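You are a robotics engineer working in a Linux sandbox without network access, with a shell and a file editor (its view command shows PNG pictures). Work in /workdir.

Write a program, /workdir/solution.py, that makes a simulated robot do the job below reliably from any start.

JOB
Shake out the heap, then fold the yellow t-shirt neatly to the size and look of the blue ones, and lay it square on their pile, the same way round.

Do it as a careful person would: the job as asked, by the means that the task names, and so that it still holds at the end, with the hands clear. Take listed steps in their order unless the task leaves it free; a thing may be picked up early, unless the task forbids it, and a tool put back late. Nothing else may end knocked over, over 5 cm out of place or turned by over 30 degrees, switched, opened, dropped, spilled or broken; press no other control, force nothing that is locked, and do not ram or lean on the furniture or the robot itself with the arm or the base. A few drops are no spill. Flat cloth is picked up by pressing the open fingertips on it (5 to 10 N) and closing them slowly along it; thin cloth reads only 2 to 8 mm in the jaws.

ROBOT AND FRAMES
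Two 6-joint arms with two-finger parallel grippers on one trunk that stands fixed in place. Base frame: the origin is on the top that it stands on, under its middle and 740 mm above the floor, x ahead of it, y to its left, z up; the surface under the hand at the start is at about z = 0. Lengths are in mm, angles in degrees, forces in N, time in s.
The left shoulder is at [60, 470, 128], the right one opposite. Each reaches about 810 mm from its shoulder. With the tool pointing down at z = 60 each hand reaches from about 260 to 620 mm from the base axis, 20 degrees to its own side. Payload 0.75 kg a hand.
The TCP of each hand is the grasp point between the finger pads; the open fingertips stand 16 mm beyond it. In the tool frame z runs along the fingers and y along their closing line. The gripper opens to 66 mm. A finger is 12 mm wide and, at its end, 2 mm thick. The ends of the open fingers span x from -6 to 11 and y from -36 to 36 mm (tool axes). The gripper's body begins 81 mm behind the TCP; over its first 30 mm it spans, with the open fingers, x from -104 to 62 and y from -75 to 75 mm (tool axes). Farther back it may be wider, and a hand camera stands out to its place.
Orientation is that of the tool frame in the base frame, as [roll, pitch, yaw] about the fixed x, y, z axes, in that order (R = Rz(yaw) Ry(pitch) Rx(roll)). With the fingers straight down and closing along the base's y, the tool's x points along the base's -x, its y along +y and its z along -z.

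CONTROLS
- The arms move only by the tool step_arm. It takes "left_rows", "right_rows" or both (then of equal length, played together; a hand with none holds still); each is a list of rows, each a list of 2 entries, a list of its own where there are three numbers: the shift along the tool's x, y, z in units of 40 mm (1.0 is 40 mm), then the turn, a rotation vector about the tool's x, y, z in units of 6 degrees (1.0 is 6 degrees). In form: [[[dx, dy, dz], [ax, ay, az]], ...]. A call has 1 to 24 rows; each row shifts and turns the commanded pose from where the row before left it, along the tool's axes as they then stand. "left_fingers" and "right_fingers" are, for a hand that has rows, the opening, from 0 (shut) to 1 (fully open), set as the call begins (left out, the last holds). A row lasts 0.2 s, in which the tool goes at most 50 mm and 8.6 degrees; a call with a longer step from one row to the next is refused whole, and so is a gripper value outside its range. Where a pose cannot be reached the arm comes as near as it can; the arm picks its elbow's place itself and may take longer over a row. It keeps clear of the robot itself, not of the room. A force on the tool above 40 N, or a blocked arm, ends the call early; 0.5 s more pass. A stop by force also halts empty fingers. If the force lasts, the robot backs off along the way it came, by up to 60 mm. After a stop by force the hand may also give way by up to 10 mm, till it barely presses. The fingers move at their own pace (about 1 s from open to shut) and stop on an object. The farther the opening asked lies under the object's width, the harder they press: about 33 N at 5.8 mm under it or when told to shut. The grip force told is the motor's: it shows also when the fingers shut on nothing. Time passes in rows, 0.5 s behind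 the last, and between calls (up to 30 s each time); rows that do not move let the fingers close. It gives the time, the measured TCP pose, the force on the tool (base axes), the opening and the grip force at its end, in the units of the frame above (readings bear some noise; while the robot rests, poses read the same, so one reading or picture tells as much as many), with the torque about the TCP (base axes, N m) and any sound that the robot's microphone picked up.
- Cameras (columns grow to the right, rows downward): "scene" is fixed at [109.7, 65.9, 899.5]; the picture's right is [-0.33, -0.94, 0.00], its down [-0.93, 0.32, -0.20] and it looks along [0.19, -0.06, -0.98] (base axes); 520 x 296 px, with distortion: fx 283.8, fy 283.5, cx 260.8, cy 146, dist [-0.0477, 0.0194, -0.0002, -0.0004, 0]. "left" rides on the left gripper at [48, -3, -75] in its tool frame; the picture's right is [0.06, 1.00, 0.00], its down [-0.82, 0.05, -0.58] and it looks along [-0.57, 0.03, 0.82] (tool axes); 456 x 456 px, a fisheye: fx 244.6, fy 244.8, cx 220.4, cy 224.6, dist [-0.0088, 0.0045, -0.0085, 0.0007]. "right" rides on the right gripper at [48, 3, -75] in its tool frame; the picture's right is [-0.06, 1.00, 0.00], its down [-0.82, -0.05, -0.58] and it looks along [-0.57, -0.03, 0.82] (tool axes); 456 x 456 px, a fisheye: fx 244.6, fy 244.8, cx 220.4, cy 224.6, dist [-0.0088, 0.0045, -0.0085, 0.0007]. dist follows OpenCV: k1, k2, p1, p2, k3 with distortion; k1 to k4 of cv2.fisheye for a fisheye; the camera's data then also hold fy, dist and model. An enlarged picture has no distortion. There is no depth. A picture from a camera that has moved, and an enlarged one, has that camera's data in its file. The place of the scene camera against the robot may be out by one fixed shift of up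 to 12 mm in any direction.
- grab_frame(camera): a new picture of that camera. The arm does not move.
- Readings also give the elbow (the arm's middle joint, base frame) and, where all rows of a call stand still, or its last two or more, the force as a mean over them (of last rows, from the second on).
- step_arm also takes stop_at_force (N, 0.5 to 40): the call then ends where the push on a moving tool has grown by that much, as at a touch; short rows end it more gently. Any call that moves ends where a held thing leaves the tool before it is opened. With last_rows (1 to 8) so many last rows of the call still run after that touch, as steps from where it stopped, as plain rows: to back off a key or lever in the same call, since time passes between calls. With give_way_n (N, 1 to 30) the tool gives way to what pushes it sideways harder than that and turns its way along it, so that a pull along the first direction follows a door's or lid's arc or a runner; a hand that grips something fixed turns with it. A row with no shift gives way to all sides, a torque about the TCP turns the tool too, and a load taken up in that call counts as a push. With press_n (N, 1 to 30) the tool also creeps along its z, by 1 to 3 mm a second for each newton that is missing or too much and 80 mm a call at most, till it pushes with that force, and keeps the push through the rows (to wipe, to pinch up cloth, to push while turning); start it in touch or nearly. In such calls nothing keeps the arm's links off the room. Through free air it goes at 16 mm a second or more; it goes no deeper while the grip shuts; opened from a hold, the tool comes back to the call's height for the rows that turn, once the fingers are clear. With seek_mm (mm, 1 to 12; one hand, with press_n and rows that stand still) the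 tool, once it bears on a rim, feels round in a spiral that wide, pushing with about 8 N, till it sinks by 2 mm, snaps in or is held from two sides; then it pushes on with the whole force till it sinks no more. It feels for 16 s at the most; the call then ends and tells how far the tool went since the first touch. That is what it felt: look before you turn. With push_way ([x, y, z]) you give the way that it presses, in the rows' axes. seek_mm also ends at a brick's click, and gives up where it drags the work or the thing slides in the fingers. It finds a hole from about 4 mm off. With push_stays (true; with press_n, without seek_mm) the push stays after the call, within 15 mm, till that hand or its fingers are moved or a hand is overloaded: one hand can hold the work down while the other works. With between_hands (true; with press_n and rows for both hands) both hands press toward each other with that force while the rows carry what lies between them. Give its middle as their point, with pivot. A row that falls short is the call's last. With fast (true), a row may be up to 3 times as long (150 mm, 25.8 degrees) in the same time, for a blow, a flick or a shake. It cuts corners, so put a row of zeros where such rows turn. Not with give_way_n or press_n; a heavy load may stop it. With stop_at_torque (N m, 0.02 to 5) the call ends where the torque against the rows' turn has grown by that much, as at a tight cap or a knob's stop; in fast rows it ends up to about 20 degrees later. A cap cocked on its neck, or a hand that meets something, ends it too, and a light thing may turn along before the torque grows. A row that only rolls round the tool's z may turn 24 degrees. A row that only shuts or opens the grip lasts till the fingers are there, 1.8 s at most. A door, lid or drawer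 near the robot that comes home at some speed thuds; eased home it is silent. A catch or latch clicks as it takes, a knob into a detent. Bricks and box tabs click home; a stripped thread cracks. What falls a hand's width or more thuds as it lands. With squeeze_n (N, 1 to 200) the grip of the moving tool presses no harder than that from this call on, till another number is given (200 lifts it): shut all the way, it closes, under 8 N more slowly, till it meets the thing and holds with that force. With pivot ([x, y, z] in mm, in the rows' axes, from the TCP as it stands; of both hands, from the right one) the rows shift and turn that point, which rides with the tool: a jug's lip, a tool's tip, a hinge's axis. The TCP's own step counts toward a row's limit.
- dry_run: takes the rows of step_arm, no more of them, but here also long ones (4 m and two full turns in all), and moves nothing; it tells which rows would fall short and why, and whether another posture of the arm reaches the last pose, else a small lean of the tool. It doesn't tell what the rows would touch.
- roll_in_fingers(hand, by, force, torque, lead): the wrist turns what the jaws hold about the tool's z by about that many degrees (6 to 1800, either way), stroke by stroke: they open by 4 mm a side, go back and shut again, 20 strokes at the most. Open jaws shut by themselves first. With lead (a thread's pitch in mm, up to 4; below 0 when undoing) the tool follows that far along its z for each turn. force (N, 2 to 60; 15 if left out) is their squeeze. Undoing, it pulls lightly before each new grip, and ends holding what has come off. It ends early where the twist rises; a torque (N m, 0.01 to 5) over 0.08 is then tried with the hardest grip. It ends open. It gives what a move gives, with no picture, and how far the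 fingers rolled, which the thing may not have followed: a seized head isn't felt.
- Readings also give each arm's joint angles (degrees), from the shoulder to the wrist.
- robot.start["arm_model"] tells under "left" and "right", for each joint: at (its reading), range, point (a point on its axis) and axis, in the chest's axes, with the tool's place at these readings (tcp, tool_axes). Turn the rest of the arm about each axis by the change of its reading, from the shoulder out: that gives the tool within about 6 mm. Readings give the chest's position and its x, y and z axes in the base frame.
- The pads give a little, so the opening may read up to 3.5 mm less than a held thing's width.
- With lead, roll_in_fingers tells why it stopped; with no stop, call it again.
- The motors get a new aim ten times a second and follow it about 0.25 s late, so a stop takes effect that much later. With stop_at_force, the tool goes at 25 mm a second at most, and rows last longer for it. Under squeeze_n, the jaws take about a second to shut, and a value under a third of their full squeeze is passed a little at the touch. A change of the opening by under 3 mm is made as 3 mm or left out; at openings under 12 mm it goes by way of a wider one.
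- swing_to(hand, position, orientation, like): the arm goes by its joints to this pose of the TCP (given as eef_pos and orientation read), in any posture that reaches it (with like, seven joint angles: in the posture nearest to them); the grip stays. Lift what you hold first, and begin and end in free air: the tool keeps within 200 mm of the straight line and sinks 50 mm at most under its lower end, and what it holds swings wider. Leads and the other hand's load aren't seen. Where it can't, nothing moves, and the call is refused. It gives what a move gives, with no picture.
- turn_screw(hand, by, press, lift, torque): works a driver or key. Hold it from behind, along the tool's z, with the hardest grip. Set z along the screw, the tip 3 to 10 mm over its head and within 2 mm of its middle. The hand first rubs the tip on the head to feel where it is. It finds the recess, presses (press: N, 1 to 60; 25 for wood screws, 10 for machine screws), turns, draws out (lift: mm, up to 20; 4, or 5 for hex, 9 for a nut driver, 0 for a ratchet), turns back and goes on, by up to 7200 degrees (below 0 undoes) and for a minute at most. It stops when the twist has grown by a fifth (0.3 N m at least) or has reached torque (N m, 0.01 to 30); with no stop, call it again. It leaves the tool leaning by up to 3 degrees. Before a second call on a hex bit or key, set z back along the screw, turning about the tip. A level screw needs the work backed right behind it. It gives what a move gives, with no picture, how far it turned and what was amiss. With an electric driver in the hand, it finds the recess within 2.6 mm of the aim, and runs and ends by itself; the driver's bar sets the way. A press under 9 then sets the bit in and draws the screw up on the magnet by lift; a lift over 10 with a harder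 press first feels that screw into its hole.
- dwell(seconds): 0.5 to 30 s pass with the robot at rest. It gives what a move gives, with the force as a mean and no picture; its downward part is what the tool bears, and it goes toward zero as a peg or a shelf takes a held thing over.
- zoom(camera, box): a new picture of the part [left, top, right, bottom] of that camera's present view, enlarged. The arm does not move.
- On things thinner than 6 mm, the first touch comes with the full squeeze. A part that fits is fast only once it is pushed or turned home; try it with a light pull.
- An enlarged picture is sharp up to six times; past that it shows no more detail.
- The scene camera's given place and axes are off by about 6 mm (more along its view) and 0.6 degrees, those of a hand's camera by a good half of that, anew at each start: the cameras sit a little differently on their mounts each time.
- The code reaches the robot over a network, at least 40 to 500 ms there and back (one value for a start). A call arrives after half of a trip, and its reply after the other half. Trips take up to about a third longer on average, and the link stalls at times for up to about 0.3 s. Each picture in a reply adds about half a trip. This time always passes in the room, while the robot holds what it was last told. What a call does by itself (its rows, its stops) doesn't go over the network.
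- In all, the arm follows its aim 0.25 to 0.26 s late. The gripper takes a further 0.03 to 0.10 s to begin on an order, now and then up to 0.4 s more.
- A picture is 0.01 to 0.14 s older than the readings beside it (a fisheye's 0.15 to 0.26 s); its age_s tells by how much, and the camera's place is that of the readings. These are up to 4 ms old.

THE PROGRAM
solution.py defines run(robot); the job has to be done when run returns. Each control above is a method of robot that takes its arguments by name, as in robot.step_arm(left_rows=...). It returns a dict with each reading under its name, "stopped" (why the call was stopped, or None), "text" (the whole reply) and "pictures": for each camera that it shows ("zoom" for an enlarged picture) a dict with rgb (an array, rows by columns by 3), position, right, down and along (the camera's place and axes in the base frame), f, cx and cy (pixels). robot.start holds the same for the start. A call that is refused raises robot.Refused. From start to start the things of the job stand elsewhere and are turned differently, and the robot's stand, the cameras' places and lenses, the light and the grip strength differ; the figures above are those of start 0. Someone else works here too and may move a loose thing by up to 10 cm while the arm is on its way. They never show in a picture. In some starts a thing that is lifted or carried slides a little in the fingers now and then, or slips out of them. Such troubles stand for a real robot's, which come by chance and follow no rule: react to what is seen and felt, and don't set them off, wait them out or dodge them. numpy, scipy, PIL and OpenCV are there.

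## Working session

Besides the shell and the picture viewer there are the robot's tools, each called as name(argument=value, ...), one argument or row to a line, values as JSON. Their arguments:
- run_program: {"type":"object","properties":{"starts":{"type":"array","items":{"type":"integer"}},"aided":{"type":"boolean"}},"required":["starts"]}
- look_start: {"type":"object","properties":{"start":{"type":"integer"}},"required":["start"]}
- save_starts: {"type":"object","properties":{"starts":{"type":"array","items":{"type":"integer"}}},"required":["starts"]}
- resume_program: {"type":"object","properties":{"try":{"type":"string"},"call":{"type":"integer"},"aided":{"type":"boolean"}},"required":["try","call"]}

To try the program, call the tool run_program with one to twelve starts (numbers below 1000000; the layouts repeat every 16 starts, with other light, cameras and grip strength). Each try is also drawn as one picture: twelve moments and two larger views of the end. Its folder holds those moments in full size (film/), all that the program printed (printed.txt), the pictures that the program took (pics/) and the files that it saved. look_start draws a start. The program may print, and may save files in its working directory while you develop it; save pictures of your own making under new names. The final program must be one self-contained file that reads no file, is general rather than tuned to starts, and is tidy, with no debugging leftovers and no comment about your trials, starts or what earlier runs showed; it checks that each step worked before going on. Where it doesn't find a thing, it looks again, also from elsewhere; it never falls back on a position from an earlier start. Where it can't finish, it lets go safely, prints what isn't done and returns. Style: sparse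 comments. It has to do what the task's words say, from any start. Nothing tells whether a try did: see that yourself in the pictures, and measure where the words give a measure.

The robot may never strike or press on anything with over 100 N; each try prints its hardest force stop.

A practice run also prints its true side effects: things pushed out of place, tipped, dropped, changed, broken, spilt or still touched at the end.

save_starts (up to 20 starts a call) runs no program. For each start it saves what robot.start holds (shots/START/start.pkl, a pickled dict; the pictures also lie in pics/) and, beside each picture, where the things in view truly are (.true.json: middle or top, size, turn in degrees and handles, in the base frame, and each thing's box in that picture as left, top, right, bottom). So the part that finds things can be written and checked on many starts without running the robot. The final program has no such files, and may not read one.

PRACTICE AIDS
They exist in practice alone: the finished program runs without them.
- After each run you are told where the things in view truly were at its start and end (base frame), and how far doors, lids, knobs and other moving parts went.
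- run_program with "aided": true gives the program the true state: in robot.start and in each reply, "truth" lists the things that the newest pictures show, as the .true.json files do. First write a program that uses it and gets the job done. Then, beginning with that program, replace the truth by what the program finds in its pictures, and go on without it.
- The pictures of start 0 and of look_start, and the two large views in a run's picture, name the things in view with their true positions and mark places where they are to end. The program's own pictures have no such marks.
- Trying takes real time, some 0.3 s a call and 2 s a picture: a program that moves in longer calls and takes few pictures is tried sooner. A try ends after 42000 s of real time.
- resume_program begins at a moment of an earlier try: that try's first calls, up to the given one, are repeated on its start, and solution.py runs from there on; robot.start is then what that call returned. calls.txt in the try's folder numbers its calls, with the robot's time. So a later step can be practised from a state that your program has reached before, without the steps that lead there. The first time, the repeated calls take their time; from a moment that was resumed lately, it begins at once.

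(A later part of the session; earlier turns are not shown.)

View /workdir/tmp/m.png

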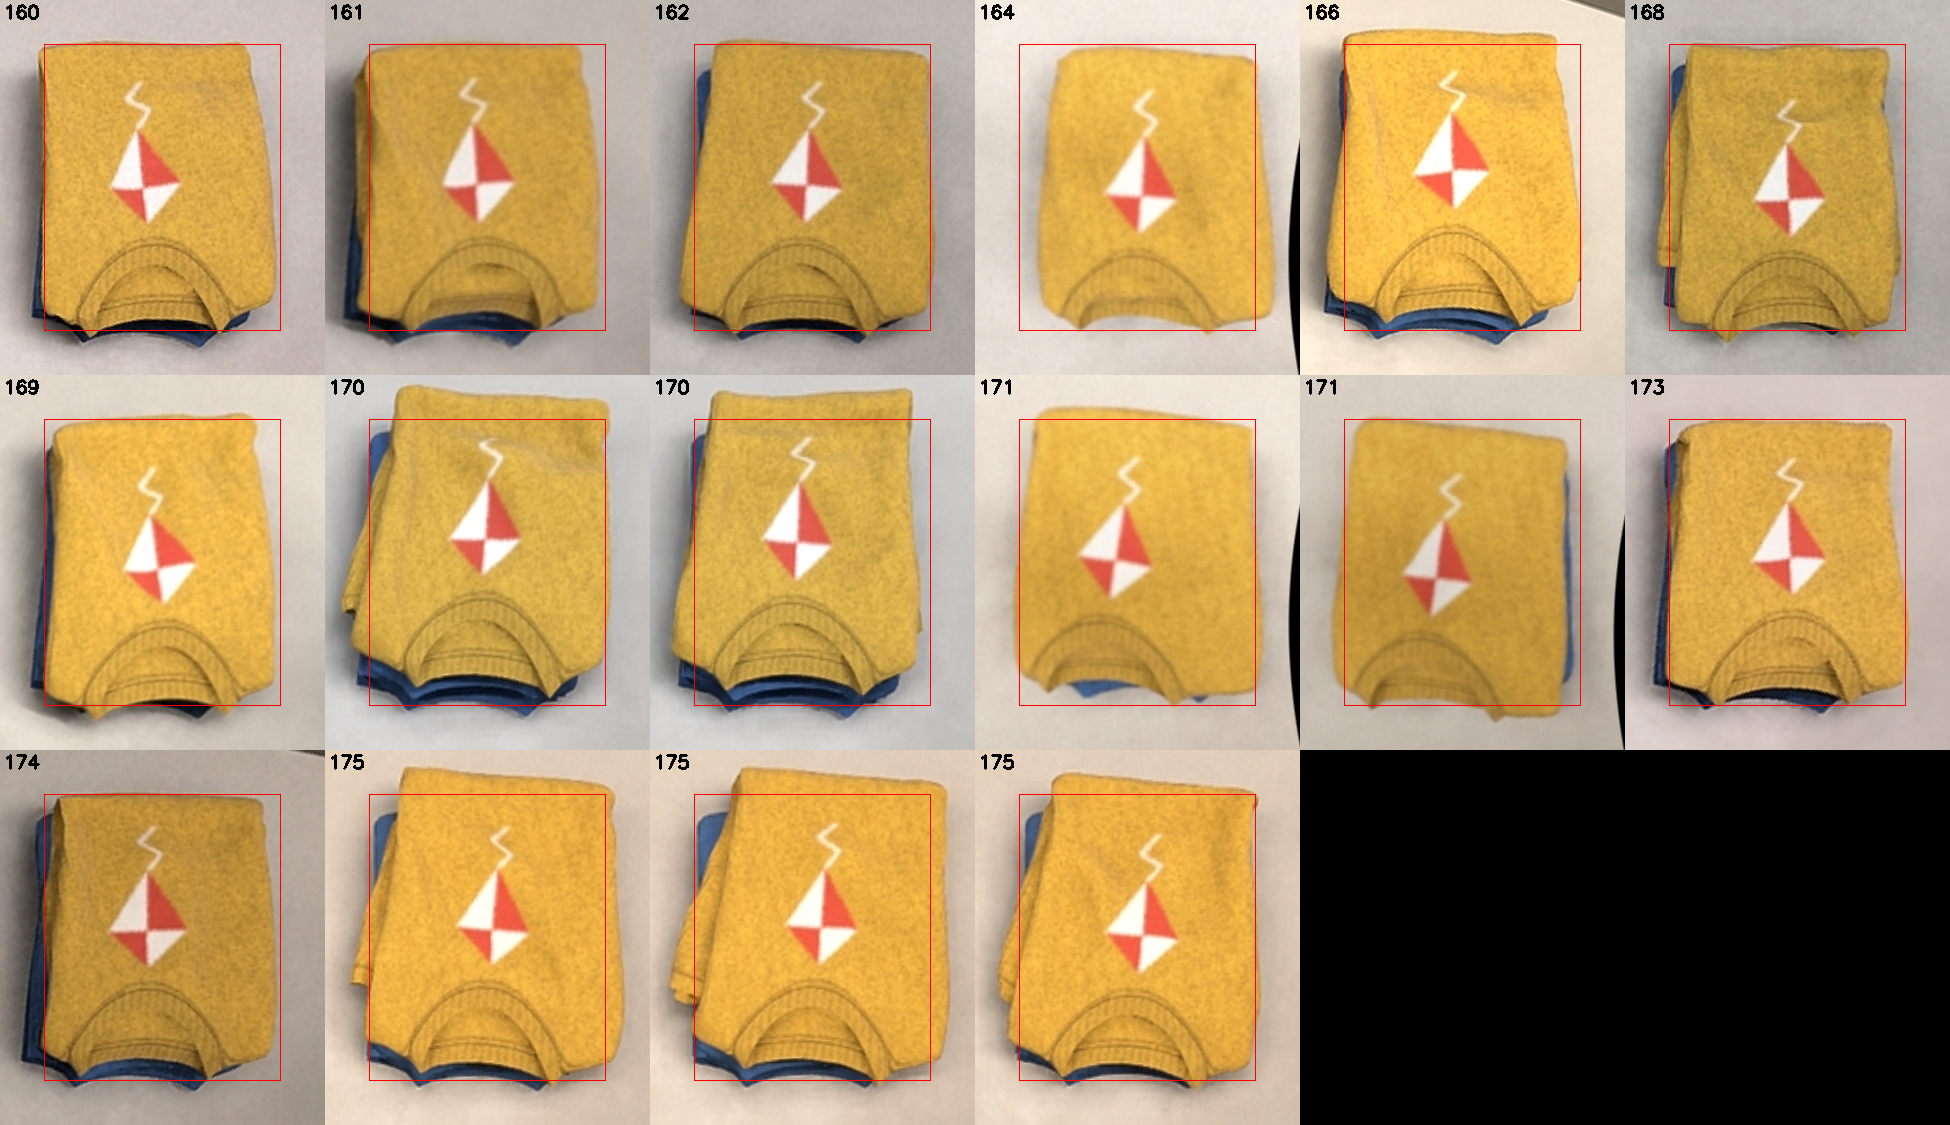

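```bash
cd /workdir; ls; wc -l src/*; cat src/g_stack.py
```

```text
__pycache__
dev
final_v8.py
pics
runs
shots
solution.py
src
src_m2
src_v1
src_v2
src_v3
src_v4
src_v5
src_v6
src_v7
src_v8
src_v9
start0
tmp
   42 src/a_head.py
  190 src/b_arms.py
  104 src/c_view.py
  121 src/d_shirt.py
   60 src/d_tpile.py
  235 src/e_hands.py
  183 src/e_open.py
  110 src/f_fold.py
  194 src/g_stack.py
   95 src/h_job.py
 1334 total


# ---------------------------------------------------------------- stacking

STRETCH = 8.0
# The hands' way from where the packet hangs to where it lies, as (back, up) in shares of its length.
LAYING_ARC = ((1.04, 0.91), (0.91, 0.8), (0.65, 0.71), (0.3, 0.49), (0.07, 0.2), (0, 0.03))
COLLAR_END = np.array([-90.0, 0.0])
SHIRT_PARALLAX = np.array([-1.0, 3.0])


def base_distance(pile):
    return np.linalg.norm(pile.place(PILE_OUTLINE) - SHOULDER["right"][:2], axis=1).min()


def crowding(pile):
    """How far the pile is from leaving room for the open shirt."""
    outline = pile.place(PILE_OUTLINE)
    excess = (outline[:, 1].max() + 190, 2 * (outline[:, 0].max() - 480), 2 * (118 - base_distance(pile)))
    return np.linalg.norm(np.maximum(excess, 0)) / 32


def reach_fault(pile, corners):
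    """How far the pile is from where both hands reach over it, clear of the mast and of the packet's corners."""
    far, near = pile.place((90, 52)), pile.place((-122, 52))
    excess = (distance(far, SHOULDER["left"]) - 678, distance(near, SHOULDER["left"]) - 672,
              138 - (near + 98 * pile.side)[0], 1.3 * (PILE_WIDTH / 2 + 54 - pile.locate(corners)[:, 1].min()),
              pile.middle[0] - 335, 2 * (abs(pile.angle - 3) - 17))
    return np.linalg.norm(np.maximum(excess, 0)) / 24


def place_fault(pile, home):
    """How far the pile is from its own place; straying toward the right arm's base counts more."""
    nearer = min(base_distance(home) + 6, 160) - base_distance(pile)
    return np.linalg.norm([*pile.middle - home.middle, 1.7 * wrap(pile.angle - home.angle), 1.5 * max(nearer, 0)]) / 26


def push_track(pile, way, length, turn):
    """The fingertips' places in a push along an arc, from its run-up on."""
    touch = np.radians(turn) / length * 86 ** 2 * along(way - 90) - PUSH_REACH[way] * along(way)
    return [pile.place(touch - RUN_UP * along(way))] + [pile.pushed(way, length * k, turn * k).place(touch)
                                                        for k in np.linspace(0, 1, 7)]


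def awkwardness(pile, way, bend, cloth):
    """How near the cloth and the arm's base a push comes; infinite where it cannot begin."""
    track = np.array(push_track(pile, way, 120, 120 * bend))
    start, spans = track[0], np.linalg.norm(track - SHOULDER["right"][:2], axis=1)
    if not (215 if way == 0 else 165) < spans[0] < 660 or np.linalg.norm(start) < 130:
        return np.inf
    fingers = start + np.outer((33, -33), along(pile.angle + way + 90))
    return np.any(np.linalg.norm(cloth[:, None] - fingers, axis=-1) < 18) + max(195 - spans.min(), 0) / 60


def best_push(pile, fault, cloth):
    """The way, length and turn of the push that leaves the least fault, alone or with a like push back."""
    costs = {}
    for way in PUSH_REACH:
        back = (way + 180) % 360
        for bend in np.linspace(-0.3, 0.3, 21):
            first, second = (awkwardness(pile, w, bend, cloth) for w in (way, back))
            for length in range(12, 330, 6):
                there, effort = pile.pushed(way, length, length * bend), length * (1 + abs(bend)) / 500
                returned = fault(there.pushed(back, length, length * bend)) + second + effort + 0.35
                costs[way, length, length * bend] = min(fault(there), returned) + first + effort
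    if min(costs.values()) == np.inf:
        raise Setback("the pile is out of reach")
    return min(costs, key=costs.get)


class Stacker(Folder):
    """Slides the pile to where both hands reach it, lays the packet on it and slides it back."""

    home = cover = None

    def find_pile(self):
        def fit(view):
            angles = self.pile.angle + np.r_[-45, 0, 45] if self.pile else range(0, 360, 45)
            self.scene, pile = view, fit_pile(view, angles, self.cover)
            log("pile", pile.middle.round(), round(pile.angle), round(pile.fit, 3), round(pile.share_seen, 2), self.robot.blues(), view=view, marks=[pile.place(PILE_OUTLINE)])
            return pile

        pile = fit(self.scene_view(PILE_AREA, 34.0))
        for place, least in (((360, -380), 0.8), ((380, -250), 0.7)):
            if pile.fit < least or pile.share_seen < 0.5:
                pile = fit(self.wide_view("right", place, PILE_AREA, 34.0))
        if pile.fit < 0.62:
            raise Setback("the pile of blue shirts is not in sight")
        self.pile = pile
        return pile

    def pile_view(self, height):
        """One camera's top view of the whole pile: the scene camera's if it shows all of it, else the right hand's."""
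        pile, area = self.pile, around(self.pile.middle, 220)
        if project(self.whole, [(*place, PACKET_TOP) for place in pile.place(1.2 * PILE_OUTLINE)])[2].all():
            return self.scene_view(area, height)
        return self.view_from_above("right", pile.place((0, 38)), pile.angle + 90, area, height)

    def push_pile(self, pile, way, length, turn):
        """Slide the pile along an arc with the right hand's open fingertips against its lowest shirt."""
        arms = self.arms
        start, *track = push_track(pile, way, length, turn)
        first, last = along(pile.angle + way), along(pile.angle + way + turn)
        yaw = free_yaw("right", track[3], heading(-first - last)) - turn / 2
        log("push", way, length, round(turn))
        arms.move({"right": [(*start, 140), (*start, 100)]}, {"right": yaw}, 1.0, leans={"right": first * 28})
        self.check_pile(pile)
        arms.move({"right": [(*start, 8)]}, pace=16, rest=1)
        arms.move({"right": [(*place, 6) for place in (track[0] - 20 * first, *track[1:])]}, {"right": yaw + turn},
                  leans={"right": last * 28}, pace=17)
        arms.move({"right": [(*track[-1] - 18 * last, 10), (*track[-1] - 34 * last, 140)]})
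        arms.park()

    def check_pile(self, pile):
        view = self.scene_view(PILE_AREA, 34.0)
        if has_moved(ndimage.binary_dilation(pile.silhouette(view), iterations=7), view.blue()):
            raise Miss("the pile has been moved")

    def shift_pile(self, fault):
        """Push the pile until its fault is small; gives its pose."""
        for pushes in range(6):
            pile = self.find_pile()
            if fault(pile) < 1 + 0.12 * pushes:
                return pile
            push = best_push(pile, fault, self.scene.places[self.scene.yellow()])
            self.home = self.home or pile
            try:
                self.push_pile(pile, *push)
            except Setback as trouble:
                print("Pushing again:", trouble); log("SETBACK", trouble)
                if not isinstance(trouble, Miss):
                    self.arms.berth = min(self.arms.berth + 7, 230)
                elif self.home is pile:
                    self.home = None
                self.let_go()
        raise Setback("the pile cannot be slid into place")

    def return_pile(self):
        if self.home:
            self.shift_pile(lambda pile: place_fault(pile, self.home))

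    def stack(self):
        """Turn the packet face up onto the pile; gives the pile as its own view showed it before."""
        packet = self.packet()
        corners = packet.sides(packet.length() - 20) + 20 * packet.way
        pile = self.shift_pile(lambda p: reach_fault(p, corners))
        view = self.pile_view(34.0)
        bare = fit_pile(view, [pile.angle])
        log("bare", bare.middle.round(), round(bare.angle), round(bare.fit, 3), view=view, marks=[bare.place(PILE_OUTLINE)])
        self.carry(self.packet(), pile)
        return bare if bare.fit > 0.62 else pile

    def carry(self, packet, pile):
        """Lift the packet by its fold, set its collar on the pile and lay it forward, anew where it lands askew."""
        arms, down, length = self.arms, packet.way, packet.length()
        self.pinch_end(packet, 8, 4.0)
        left, right = arms.pair_up()
        held, half = (left + right) / 2, distance(left, right) / 2 + STRETCH
        hang, end, aim = length - 22, length / 2 - 18, pile
        high = PILE_HEIGHT + hang + 26
        lift = [(*held - down * k, z, heading(-down)) for k, z in ((5, 60), (25, 0.7 * hang), (55, high))]

        def station(back, z):
            return (*aim.place((end - hang * back, 0)), z, aim.angle)

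        for allowed in (11, 14, np.inf):
            self.move_edge(half, lift, pace=36)
            self.move_edge(half, np.linspace(lift[-1], station(1.06, high), 6)[1:], pace=36, rest=3)
            self.check_pile(pile); self.robot.tell()
            self.move_edge(half, [station(back, PILE_HEIGHT + 8 + hang * up) for back, up in LAYING_ARC], pace=26)
            landed = self.find_landed(pile)
            if np.abs(pile.locate(landed.place(COLLAR_END)) - COLLAR_END).max() < allowed:
                break
            lift = [station(back, high - hang * below) for back, below in ((0.2, 0.65), (0.6, 0.2), (1.06, 0))]
            aim = Pile(*pile.place(landed.locate(aim.middle)), aim.angle + pile.angle - landed.angle)
        snap(self, HANDS, "end")
        self.release(dict.fromkeys(HANDS, 26 * pile.ahead), 0.45)
        arms.move({h: [arms.tip(h, True) + (-40, 90 * sign, 60)] for h, sign in SIDES.items()})
        arms.park()

    def find_landed(self, pile):
        """Where the held shirt lies, judged by its collar half, which the hands do not hide."""
        view = self.scene_view(around(pile.middle, 220), PACKET_TOP)
        known = view.seen & (pile.locate(view.places)[..., 0] < 15)
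        cloth = view.yellow() & known

        def score(change):
            outline = Pile(*pile.place(change[:2]), pile.angle + change[2]).place(PILE_OUTLINE + SHIRT_PARALLAX)
            return overlap(paint([outline], known.shape, view.origin, CELL) & known, cloth)

        fit, change = climb(score, (0, 0, 0), (8, 8, 4), 150)
        log("held", round(fit, 3), change.round(), view=view, marks=[pile.place(PILE_OUTLINE)]); self.robot.tell()
        change = np.clip(change, (-25, -25, -8), (25, 25, 8))
        return Pile(*pile.place(change[:2]), pile.angle + change[2])
```

```bash
cd /workdir; cat src/h_job.py; cat src/f_fold.py
```

```text
# ---------------------------------------------------------------- the job

ROUNDS = 10
ROUND_TIME = 250.0
# The bounds of a shirt that lies square on the pile, as the scene camera sees them.
NEAT_BOUNDS = np.array([(-114, -94), (117, 100)])


def flaws(points, printed, pile):
    """How the shirt on the pile departs from a neat one, each as a share of what is allowed."""
    shirt, local = Band(points, pile.ahead), pile.locate(points)
    low, high = local.min(0), local.max(0)
    errors = np.array([low, high]) - NEAT_BOUNDS
    offsets = np.arange(-50, 51, 2) + (low[1] + high[1]) / 2
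    back = np.array([[local[np.abs(local[:, 1] - offset - side) < 4, 0].min(initial=0) for offset in offsets]
                     for side in (-50, -16, 16, 50)])
    neckline = back[1] + back[2] - back[0] - back[3]
    return {"its edges are off the pile's": np.abs(errors).max() / 21,
            "its size is off": np.abs(errors[1] - errors[0]).max() / 22,
            "it is not square": (1 - len(points) * CELL ** 2 / np.prod(high - low)) / 0.22,
            "it lies askew": abs(wrap(heading(shirt.way) - pile.angle)) / 7,
            "something sticks out": shirt.bulge() / 11,
            "its collar is off the middle": abs(offsets[neckline.argmax()] - offsets.mean()) / 19,
            "its front does not show": distance(printed.mean(0), pile.place((12, 0))) / 28 if len(printed) > 40 else 9}


class Job(Stacker):
    def inspect(self, pile):
        """The worst flaw of the shirt on the pile, or None where it lies neatly."""
        view = self.pile_view(PACKET_TOP)
        points = view.places[view.yellow()]
        if len(points) * CELL ** 2 < 15000:
            raise Setback("it has not landed on the pile")
        self.cover = cv2.convexHull(pile.locate(points).astype("f4"))[:, 0]
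        found = flaws(points, view.places[view.red() & view.yellow()], pile)
        side = self.view_from_above("right", pile.place((0, -50)), pile.angle + 90, around(pile.middle, 220), PACKET_TOP)
        if side.yellow().sum() > len(points) / 3:
            found["something hangs down on its right"] = Band(side.places[side.yellow()], pile.ahead).bulge() / 12
        log("side", view=side)
        log("laid", np.round(list(found.values()), 2), self.robot.blues(), view=view, marks=[pile.place(PILE_OUTLINE)]); self.robot.tell()
        return max(found, key=found.get) if max(found.values()) > 0.9 + self.arms.clock() / 5000 else None

    def room_fault(self, pile):
        return np.hypot(crowding(pile), place_fault(pile, self.home) / 5 if self.home else 0)

    def clear_pile(self):
        """Draw the shirt away where it lies on the pile or in the way of pushing it."""
        self.cover = None
        for _ in range(3):
            points = self.look(PACKET_TOP)[::7]
            gaps = np.array([self.pile.gap(point) for point in points])
            if gaps.min() > (90 if self.room_fault(self.pile) > 1 else -20):
                return
            if gaps.min() < -50:
                self.trail(self.inside(self.pile.place((-110, 110)), 24), PILE_HEIGHT, 20)
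            else:
                self.look()
                self.trail(self.protrusion())
            self.let_go()

    def attempt(self):
        if self.pile:
            self.clear_pile()
        self.shift_pile(self.room_fault)
        outline = self.persist(self.fold_far_side)
        self.persist(lambda: self.fold_hem(outline))
        return self.inspect(self.persist(self.stack))

    def do(self):
        """Gives what is left undone, or None."""
        for _ in range(ROUNDS):
            try:
                self.arms.park()
                flaw = self.attempt()
                undone = flaw and f"the shirt lies on the pile, but {flaw}"
            except Setback as trouble:
                undone = f"the shirt is not folded and stacked: {trouble}"
                self.let_go()
            if not undone or self.arms.clock() > TIME_LIMIT - ROUND_TIME:
                break
            print("Starting over, as", undone); log("SETBACK", undone[26:])
        try:
            self.return_pile()
        except Setback as trouble:
            print("Not done: the pile is not back in its place:", trouble)
            self.let_go()
        return undone


def run(robot):
    undone = Job(robot).do()
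    if undone:
        print("Not done:", undone)


# ---------------------------------------------------------------- folding

# The strip's width at two depths. It tapers a little, so that its sides meet at the hem and stay folded.
STRIP_WIDTHS = ((70, 180.0), (400, 158.0))
COLLAR_LINE = 190.0
SPLAY = 27.0


def splay(angle):
    """The leans that keep two hands apart while they hold one edge, side by side across that heading."""
    return {h: along(angle - 90 * sign) * SPLAY for h, sign in SIDES.items()}


class Folder(Opener):
    """Folds the face-down shirt into a packet."""

    def fold_far_side(self):
        """Turn the far sleeve and side onto the back; gives the strip's outline."""
        arms, lie = self.arms, self.open_out()
        out, down = lie.across * lie.far, lie.down
        line = []
        for (depth, width), share in zip(STRIP_WIDTHS, (0.4, 1.0)):
            middle = lie.place((0, depth))
            lack = np.clip(width / 2 - distance(middle, self.edge_along(middle, -out)), -20, 20)
            line.append(middle + out * (width / 2 + share * lack))
        normal = along(heading(line[1] - line[0]) + 90)

        cuff, sleeve = 0.79 * down - 0.61 * out, 0.61 * down + 0.79 * out
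        tip = self.inside(lie.place(SLEEVE_TIP * (lie.far, 1)), 0)
        cuff_edge = self.edge_along(tip - 22 * sleeve + 20 * cuff, -cuff)
        side_edge = self.edge_along(lie.place((lie.far * 100, 416)), out)
        leans = -8 * out - np.outer(np.arange(55), down)
        lean = leans[arms.first_reaching("right", side_edge, leans)]
        grips = {"left": ridge("left", cuff_edge + 16 * cuff, heading(sleeve)),
                 "right": scoop("right", side_edge, heading(-out), lean)}
        self.pinch(grips)

        ways = {}
        for hand, inward, slack, lower in (("left", cuff, 29, 12), ("right", -out, 20, 0)):
            start, held = arms.tip(hand)[:2], grips[hand].place + 18 * inward
            across = 2 * (held - line[0]) @ normal - slack
            ways[hand] = [(*start + (held - normal * across + lower * down - start) * k, 20 + 0.41 * across * z)
                          for k, z in ((0.1, 0.5), (0.35, 1), (0.62, 1), (0.87, 0.52), (1, 0))]
        arms.move(ways, {"left": arms.yaw["left"] - 104, "right": arms.yaw["right"]}, pace=36,
                  leans={"left": (0, 0), "right": 8 * out})
        self.release({"left": -25 * (0.79 * down + 0.61 * out), "right": -28 * out}, 0.35)
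        arms.park()
        body = lie.parts()[0]
        return clip_polygon(body, (body - line[0]) @ normal)

    def pinch_end(self, band, height, least):
        """Take the band near both corners of its end; gives half the span between the hands."""
        down, depth, angle = band.way, band.length() - 40, heading(-band.way)
        half, grips = max(band.width(depth) / 2 - 40, 45), {}
        for hand, sign in SIDES.items():
            edge = self.edge_along(band.middle(depth) + along(angle + 90) * sign * half, down)
            if self.pile.gap(edge) < 34:
                raise Setback("the folded shirt lies too near the pile")
            # Near the end of its reach a hand takes the edge aslant.
            ways = angle - sign * np.arange(65)
            leans = np.array([splay(way)[hand] + 12 * along(way) for way in ways])
            best = self.arms.first_reaching(hand, edge, leans)
            grips[hand] = scoop(hand, edge, ways[best], leans[best], 0.7, least)
        log("end", {h: (g.place.round(), round(g.yaw), g.lean.round()) for h, g in grips.items()}, round(angle))
        self.pinch(grips, 0.7, height=height)
        return half

    def move_edge(self, half, stations, **options):
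        """Carry the edge between the hands through stations: its middle's place and the heading across it."""
        ways = {h: [(*(x, y) + along(angle + 90) * sign * half, z) for x, y, z, angle in stations]
                for h, sign in SIDES.items()}
        last = stations[-1][3]
        self.arms.move(ways, dict.fromkeys(HANDS, last - 90), leans=splay(last), **options)
        self.check_hold(HANDS)

    def fold_hem(self, outline):
        """Draw the strip by its hem until both hands reach the collar, and turn the hem up to it."""
        self.look()
        strip = Band(self.complete([outline]), np.array([0.0, -1.0]))
        log("strip", round(strip.length()), [round(strip.width(t)) for t in (70, 220, 400)], round(strip.bulge(), 1), view=self.scene); self.robot.tell()
        if strip.length() < 415 or strip.bulge() > 14 or any(abs(strip.width(d) - w) > 17 for d, w in STRIP_WIDTHS):
            raise Setback("the sides are not folded neatly")

        half = self.pinch_end(strip, 3, 2.6) + 3
        start, down = np.mean([self.arms.tip(h)[:2] for h in HANDS], axis=0), strip.way
        top = start + down * (max(strip.middle(16)[1] - COLLAR_LINE, 20) - 62) + (12, 0)
        self.move_edge(half, [(*start + (top - start) * k, z, heading(-down))
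                              for k, z in ((0.2, 60), (0.5, 120), (1, 175))], pace=30)

        points = self.look()
        collar = np.min(points @ down)
        chest, out = points[np.abs(points @ down - collar - 70) < 20], along(heading(down) + 90)
        drift = np.percentile(chest @ out, 99) - strip.sides(70)[1] @ out
        target = down * (collar + 42) + out * (strip.middle(70) @ out + np.clip(drift, -20, 20))
        down = unit(top - target)
        log("dragged", target.round(), round(drift), round(heading(down)), view=self.scene, marks=[target]); self.robot.tell(); snap(self, HANDS, "drag")
        self.move_edge(half, [(*top + (target - top) * k, z, heading(-down))
                              for k, z in ((0.3, 170), (0.55, 145), (0.8, 93), (0.95, 48), (1, 22))], pace=30)
        snap(self, HANDS, "hem")
        self.release(dict.fromkeys(HANDS, -30 * down), 0.4)
        self.arms.park()

    def packet(self):
        packet = Band(self.look(), np.array([0.0, -1.0]))
        log("half", round(packet.length()), [round(packet.width(t)) for t in (70, packet.length() - 40)], round(packet.bulge(), 1), round(heading(packet.way)), view=self.scene); self.robot.tell()
        if abs(packet.length() - 224) > 20 or not 150 < packet.width(packet.length() - 40) < 200:
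            raise Setback("the hem is not folded up neatly")
        return packet
```

```bash
cd /workdir; cat dev/sep.py; python3 dev/sep.py 050; python3 dev/sep.py 049; cat dev/x22.py; cat dev/build.sh; cat dev/final.py
```

```text
import sys,glob,re,ast,numpy as np
for f in sorted(glob.glob('/workdir/src/*.py')): exec(open(f).read())
A=[]
for run in sys.argv[1:]:
 for d in sorted(glob.glob('/workdir/runs/%03d_*'%int(run)),key=lambda d:int(d.split('start')[-1])):
    L=open(d+'/log.txt').read()
    if '> laid' not in L: continue
    e=L.index('> laid'); fl=[float(x) for x in re.search(r'\[([^\]]*)\]',L[e:]).group(1).split()]; T=ast.literal_eval(re.search(r'    truth (.*)',L[e:]).group(1))
    L=L[L.rindex('> bare',0,e):e].split('\n')
    i=next(i for i,l in enumerate(L) if '5r P' in l); j=max(k for k,l in enumerate(L) if '> held' in l)-1
    g=lambda l,h:np.array(re.search(h+r'\[([^\]]*)\]',l).group(1).split(),float)
    a=g(L[i],' R')-g(L[i],' L'); a2=g(L[i+1],' R')-g(L[i+1],' L'); m=g(L[i+2],' R')-g(L[i+2],' L'); b=g(L[j],' R')-g(L[j],' L')
    off={}
    for l in L:
        q=re.search(r'sight (\w+) \[[^\]]*\] \[([^\]]*)\] ([\d.]+) \[([^\]]*)\]',l)
        if q: off[q.group(1)]=np.array(q.group(4).split(),float)[:2]-np.array(q.group(2).split(),float)
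    D=off['right']-off['left']; hd=float(next(l for l in L if '> half' in l).split()[-1]); pa=float(re.search(r'\] ([-\d]+)',L[0]).group(1))
    h=re.search(r'held ([\d.]+) \[([^\]]*)\]','\n'.join(L)); hv=[float(x) for x in h.group(2).split()]
    K=np.array(T['corners'])[:,:2]; K=K[np.argsort(K@along(pa))[2:]]
    row=[int(d.split('start')[-1]),np.hypot(*a[:2]),np.hypot(*a2[:2])-np.hypot(*a[:2]),np.hypot(*m[:2])-np.hypot(*a[:2]),np.hypot(*b[:2])-np.hypot(*a[:2]),*D,heading(a)-hd-90,heading(m)-pa+90,*hv,fl[2]*100,T['top_z'],distance(*K)]; A.append(row)
A=np.array(A); np.set_printoptions(suppress=True,linewidth=200); print('start span dlift dhang dend Dx Dy angpick anghang hx hy ha sq top foldw'); print(A[np.argsort(A[:,4])].round().astype(int)); print(A.mean(0).round(1)); print(A.std(0).round(1)); print(np.corrcoef(A.T)[9:].round(2))
start span dlift dhang dend Dx Dy angpick anghang hx hy ha sq top foldw
[[166 109  -4  10   0  -4   6   4  -4 -24  -4  -5  58  80 161]
 [162 114  -7  11   7  -3  10   5  -2 -20   3   5  60  78 162]
 [174 104  -2  15   8  -4  -1   2  -2  -4  -3   2  43  74 162]
 [171 105   0  17   9  -6  -4  -4  -1 -12   6   0  57  79 174]
 [160 122  -1  13  10   3   9   6   0  -6   2   3  43  77 164]
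 [161 114  -5  16  12  -7  -1   1  -3  -5   7  -1  33  76 161]
 [173 113   0  13  12   4   4   2   1  -7  13   0  41  77 168]
 [170 109   1  14  12   0  -4  -4   2 -20   2   8  79  76 164]
 [168 102   1  19  14   5  -4  -2  -2 -11   1   3  60  75 157]
 [169 100  -1  20  14  -7 -19  -9  -2  -8   1   3  54  77 153]
 [175 104  -1  17  15  -6   4   3  -2 -23   6   5  80  75 159]
 [164 103   0  20  16  -3 -20 -12  -3  -6  -1  -4  52  80 159]]
[167.8 108.3  -1.6  15.4  10.8  -2.3  -1.7  -0.7  -1.5 -12.2   2.8   1.6  55.   77.  162. ]
[ 4.9  6.3  2.2  3.3  4.2  4.2  9.3  5.4  1.7  7.2  4.5  3.6 13.7  1.9  5.1]
[[-0.15  0.04  0.25  0.45  0.37  0.14 -0.38 -0.32  0.03  1.    0.12 -0.25 -0.81 -0.18  0.02]
 [ 0.18  0.3   0.07 -0.01  0.36  0.11  0.23  0.17  0.44  0.12  1.    0.16 -0.14 -0.14  0.47]
 [ 0.23  0.09  0.12 -0.01  0.31  0.18  0.19  0.17  0.56 -0.25  0.16  1.    0.53 -0.63 -0.06]
 [ 0.39 -0.34  0.21  0.03  0.13 -0.06 -0.01 -0.09  0.19 -0.81 -0.14  0.53  1.   -0.06 -0.12]
 [-0.41  0.08 -0.18 -0.14 -0.35 -0.16 -0.15 -0.24 -0.2  -0.18 -0.14 -0.63 -0.06  1.    0.24]
 [ 0.14  0.37  0.11 -0.35 -0.27  0.13  0.37  0.26  0.46  0.02  0.47 -0.06 -0.12  0.24  1.  ]]
class T(Job):
    def touch_down(self,hands):
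        Job.touch_down(self,hands); snap(self,hands,'down')
    def close(self,sweeps,opening,push):
        Job.close(self,sweeps,opening,push); snap(self,sweeps,'shut')
    def check_pile(self,pile):
        Job.check_pile(self,pile); snap(self,HANDS,'hang')
def run(robot):
    H=T(Spy(robot))
    for h,o in zip(HANDS,((-30.8,14,3.6),(-20.6,17.1,2.1))): H.arms.offset[h]=np.array(o,float)
    H.pile=Pile(248,-179,2); H.arms.yaw={"left":-30.,"right":30.}
    H.carry(H.packet(),H.pile); print(H.inspect(H.pile))
#!/bin/bash
cd /workdir; cat src/a_head.py dev/devlog.py src/[b-y]_*.py dev/xc.py dev/$1.py > solution.py
import glob,re,ast,sys
s=''.join(open(f).read() for f in sorted(glob.glob('/workdir/src/[a-h]_*.py')))
out=[]
for l in s.split('\n'):
    if re.match(r'\s*(log|snap)\(',l): continue
    l=re.sub(r'; (log\(.*|self\.robot\.tell\(\))$','',l)
    out.append(l)
s=re.sub(r'\n{4,}','\n\n\n','\n'.join(out))
ast.parse(s)
assert not re.search(r'\blog\(|snap\(|\.tell\(|\.blues\(|truth|open\(',s)
long=[l for l in s.split('\n') if len(l)>122]
print(len(s.split('\n')),'lines;',len(long),'long'); [print(len(l),l) for l in long]
open(sys.argv[1] if len(sys.argv)>1 else '/workdir/solution.py','w').write(s)Traceback (most recent call last):
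  File "/workdir/dev/sep.py", line 9, in <module>
    L=L[L.rindex('> bare',0,e):e].split('\n')
        ~~~~~~~~^^^^^^^^^^^^^^
ValueError: substring not found
```

```bash
cd /workdir; for d in runs/050_*; do echo == $d; grep -E "^ *[0-9.]* *(half|held|laid|strip|SETBACK)" $d/printed.txt | cut -c1-150; done 2>&1 | head -150; head -30 runs/050_start170/printed.txt | cut -c1-200
```

```text
== runs/050_start160
== runs/050_start161
== runs/050_start162
== runs/050_start164
== runs/050_start166
== runs/050_start168
== runs/050_start169
== runs/050_start170
== runs/050_start171
== runs/050_start173
== runs/050_start174
== runs/050_start175
Starting over, as the shirt lies on the pile, but its edges are off the pile's
Looking again: the right hand has not got all the cloth
END None
```

```bash
cd /workdir; for d in runs/050_*; do echo == $d; grep -E "> (half|held|laid|strip|SETBACK|bare)" $d/log.txt | cut -c1-130; done 2>&1 | head -150; cat dev/laid.py
```

```text
== runs/050_start160
<v17> strip 438 [185, 175, 163] 1.9
<v25> half 223 [185, 182] 1.9 -82
<v28> bare [ 291. -188.] 7 0.958
<v29> half 223 [185, 183] 1.3 -82
<v32> held 0.961 [-6.  2.  3.]
<v36> laid [0.22 0.26 0.43 0.58 0.14 0.11 0.47 0.07] [([296.0, -192.0, 31.0], 7.0), ([283.0, -201.0, 10.0], 4.0)]
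== runs/050_start161
<v17> strip 441 [185, 174, 162] 2.3
<v25> half 222 [186, 184] 1.6 -78
<v28> bare [ 302. -187.] 18 0.957
<v29> half 222 [186, 184] 2.2 -78
<v32> held 0.937 [-5.  7. -1.]
<v36> laid [0.29 0.21 0.33 0.46 0.17 0.11 0.2  0.11] [([307.0, -175.0, 31.0], 18.0), ([297.0, -185.0, 10.0], 16.0)]
== runs/050_start162
<v17> strip 434 [186, 176, 168] 2.6
<v25> half 216 [185, 179] 1.8 -76
<v28> bare [ 268. -181.] 5 0.969
<v29> half 216 [185, 179] 1.7 -76
<v32> held 0.922 [-20.   3.   5.]
<v33> held 0.914 [-5.  1.  1.]
<v37> laid [0.28 0.38 0.6  0.61 0.23 0.11 0.18 0.14] [([261.0, -184.0, 31.0], 6.0), ([249.0, -191.0, 10.0], 3.0)]
== runs/050_start164
<v17> strip 437 [180, 168, 167] 4.3
<v25> half 218 [181, 176] 1.7 -79
<v28> bare [ 281. -200.] 4 0.953
<v29> half 218 [181, 176] 1.8 -79
<v32> held 0.949 [-6. -1. -4.]
<v36> laid [0.79 0.36 0.52 0.08 0.14 0.63 0.35 0.31] [([278.0, -201.0, 31.0], 4.0), ([266.0, -206.0, 10.0], 1.0)]
== runs/050_start166
<v17> strip 447 [186, 169, 156] 4.5
<v25> half 220 [187, 174] 3.7 -84
<v28> bare [ 307. -197.] 18 0.961
<v29> half 221 [187, 174] 4.2 -84
<v32> held 0.932 [-24.  -4.  -5.]
<v33> held 0.886 [ 2. -3.  2.]
<v37> laid [0.44 0.45 0.58 0.11 0.54 0.11 0.34 0.28] [([302.0, -180.0, 31.0], 18.0), ([292.0, -191.0, 10.0], 15.0)]
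== runs/050_start168
<v17> strip 433 [168, 164, 164] 2.4
<v25> half 220 [172, 171] 1.8 -76
<v28> bare [ 259. -182.] 5 0.968
<v29> half 221 [172, 171] 2.5 -76
<v32> held 0.947 [-11.   1.   3.]
<v36> laid [0.36 0.17 0.6  0.01 0.14 0.42 0.56 0.23] [([237.0, -177.0, 31.0], 5.0), ([225.0, -184.0, 10.0], 2.0)]
== runs/050_start169
<v17> strip 431 [175, 169, 159] 2.9
<v25> half 223 [175, 177] 1.3 -83
<v28> bare [ 285. -199.] 16 0.953
<v29> half 223 [175, 177] 2.1 -83
<v32> held 0.955 [-8.  1.  3.]
<v36> laid [0.49 0.53 0.54 0.36 0.36 0.11 0.33 0.06] [([280.0, -194.0, 31.0], 15.0), ([270.0, -206.0, 10.0], 12.0)]
== runs/050_start170
<v17> strip 440 [177, 171, 171] 6.8
<v25> half 224 [184, 181] 1.9 -78
<v28> bare [ 254. -182.] -6 0.968
<v29> half 224 [184, 181] 1.9 -77
<v32> held 0.921 [-20.   2.   8.]
<v33> held 0.878 [-0. -7.  0.]
<v37> laid [1.09 0.85 0.79 1.07 0.14 0.42 0.51 0.15] [([267.0, -168.0, 31.0], -7.0), ([257.0, -163.0, 10.0], -10.0)]
<v80> strip 439 [169, 161, 164] 5.0
<v88> half 223 [185, 174] 1.3 -79
<v91> bare [ 256. -177.] -4 0.969
<v92> half 223 [185, 174] 1.0 -79
<v95> held 0.946 [-18.   4.   1.]
<v96> held 0.932 [ 1.  1. -1.]
<v100> laid [0.96 0.37 0.68 0.48 0.35 0.11 0.52 0.16] [([267.0, -160.0, 31.0], -5.0), ([257.0, -157.0, 10.0], -8.0)]
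== runs/050_start171
<v18> strip 438 [187, 175, 162] 1.3
<v26> half 220 [186, 180] 3.7 -76
<v30> bare [ 307. -202.] 16 0.973
<v31> half 220 [186, 180] 3.8 -76
<v34> held 0.942 [-12.   6.  -0.]
<v35> held 0.949 [-1. -3. -5.]
<v39> laid [0.49 0.16 0.57 0.22 0.14 1.16 0.61 0.14] [([297.0, -198.0, 31.0], 16.0), ([286.0, -209.0, 10.0], 13.0)]
<v60> strip 436 [179, 173, 165] 1.0
<v68> half 222 [186, 177] 2.8 -76
<v72> bare [ 303. -202.] 13 0.969
<v73> half 222 [186, 177] 2.4 -76
<v76> held 0.973 [-11.   6.  -1.]
<v80> laid [0.71 0.35 0.54 0.48 0.12 0.74 0.96 0.34] [([292.0, -198.0, 31.0], 12.0), ([280.0, -209.0, 10.0], 11.0)]
== runs/050_start173
<v17> strip 437 [179, 167, 160] 1.9
<v25> half 220 [185, 177] 3.5 -77
<v28> bare [ 266. -176.] 1 0.953
<v29> half 219 [185, 177] 3.4 -77
<v32> held 0.945 [-7. 13.  0.]
<v33> held 0.942 [-2. -1.  3.]
<v37> laid [0.18 0.31 0.41 0.24 0.47 0.   0.17 0.2 ] [([266.0, -192.0, 31.0], 1.0), ([255.0, -196.0, 10.0], -1.0)]
== runs/050_start174
<v25> strip 441 [177, 167, 160] 2.0
<v33> half 218 [177, 174] 1.0 -81
<v36> bare [ 322. -192.] 12 0.961
<v37> half 218 [177, 174] 1.3 -81
<v40> held 0.955 [-4. -3.  2.]
<v44> laid [0.21 0.29 0.43 0.18 0.44 0.53 0.31 0.05] [([308.0, -183.0, 31.0], 12.0), ([297.0, -195.0, 10.0], 10.0)]
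== runs/050_start175
<v21> strip 440 [179, 172, 167] 2.4
<v29> half 227 [182, 178] 1.5 -84
<v33> bare [ 261. -188.] 2 0.975
<v34> half 227 [182, 178] 1.5 -84
<v37> held 0.883 [-23.   6.   5.]
<v38> held 0.863 [ -4. -16.  -5.]
<v42> laid [0.91 1.07 0.8  0.83 0.18 0.11 0.33 0.14] [([263.0, -179.0, 31.0], 2.0), ([253.0, -183.0, 10.0], -1.0)]
<v69> strip 439 [171, 167, 170] 2.5
<v77> half 227 [173, 179] 2.3 -74
<v80> bare [ 261. -193.] 1 0.972
<v81> half 227 [173, 179] 2.3 -74
<v84> held 0.873 [-25.   3.   7.]
<v85> held 0.848 [ -4. -17.  -5.]
<v89> laid [0.84 1.29 0.82 1.37 0.23 0.   0.36 0.11] [([264.0, -184.0, 31.0], 1.0), ([254.0, -188.0, 10.0], 0.0)]
<v116> strip 441 [175, 169, 171] 2.7
<v124> half 231 [176, 174] 1.4 -77
<v127> bare [ 249. -191.] 3 0.973
<v128> half 231 [177, 173] 1.0 -77
<v131> held 0.912 [-18.  -4.   7.]
<v132> held 0.884 [-7. -5. -0.]
<v136> laid [0.68 0.89 0.79 0.96 0.15 0.21 0.28 0.23] [([251.0, -182.0, 31.0], 2.0), ([240.0, -187.0, 10.0], 1.0)]
import sys,glob,re,pickle,cv2,numpy as np
for f in sorted(glob.glob('/workdir/src/*.py')): exec(open(f).read())
ims=[]
for run in sys.argv[1:]:
  for d in sorted(glob.glob('/workdir/runs/%03d_*'%int(run)),key=lambda d:int(d.split('start')[-1])):
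    R=pickle.load(open(d+'/rec.pkl','rb')); L=open(d+'/log.txt').read()
    for m in re.finditer(r'<v(\d+)> side',L):
        v=int(m.group(1)); b=re.findall(r'bare \[ *([-\d.]+) +([-\d.]+)\] ([-\d]+)',L[:m.start()])[-1]; P=Pile(*map(float,b))
        rs=[r for r in R if r['v']==v-1]; p=rs[0]['pic']
        g=np.stack(np.meshgrid(np.arange(150,-150,-0.8),np.arange(130,-130,-0.8),indexing='ij'),-1); pts=P.place(g)
        u,w,_=project(p,np.dstack([pts,np.full(pts.shape[:2],60.)])); im=cv2.remap(p['rgb'],u.astype('f4'),w.astype('f4'),cv2.INTER_LINEAR)[...,::-1].copy()
        cv2.rectangle(im,(int((130-94.5)/.8),int((150-114.5)/.8)),(int((130+94.5)/.8),int((150+114.5)/.8)),(0,0,255),1)
        cv2.putText(im,d.split('start')[-1],(3,18),0,0.6,(0,0,0),2); ims.append(im)
while len(ims)%6: ims.append(ims[0]*0)
cv2.imwrite('/workdir/tmp/m.png',np.vstack([np.hstack(ims[i:i+6]) for i in range(0,len(ims),6)]))
```

```bash
cd /workdir; python3 dev/laid.py 050
```

```text
(no output)
```

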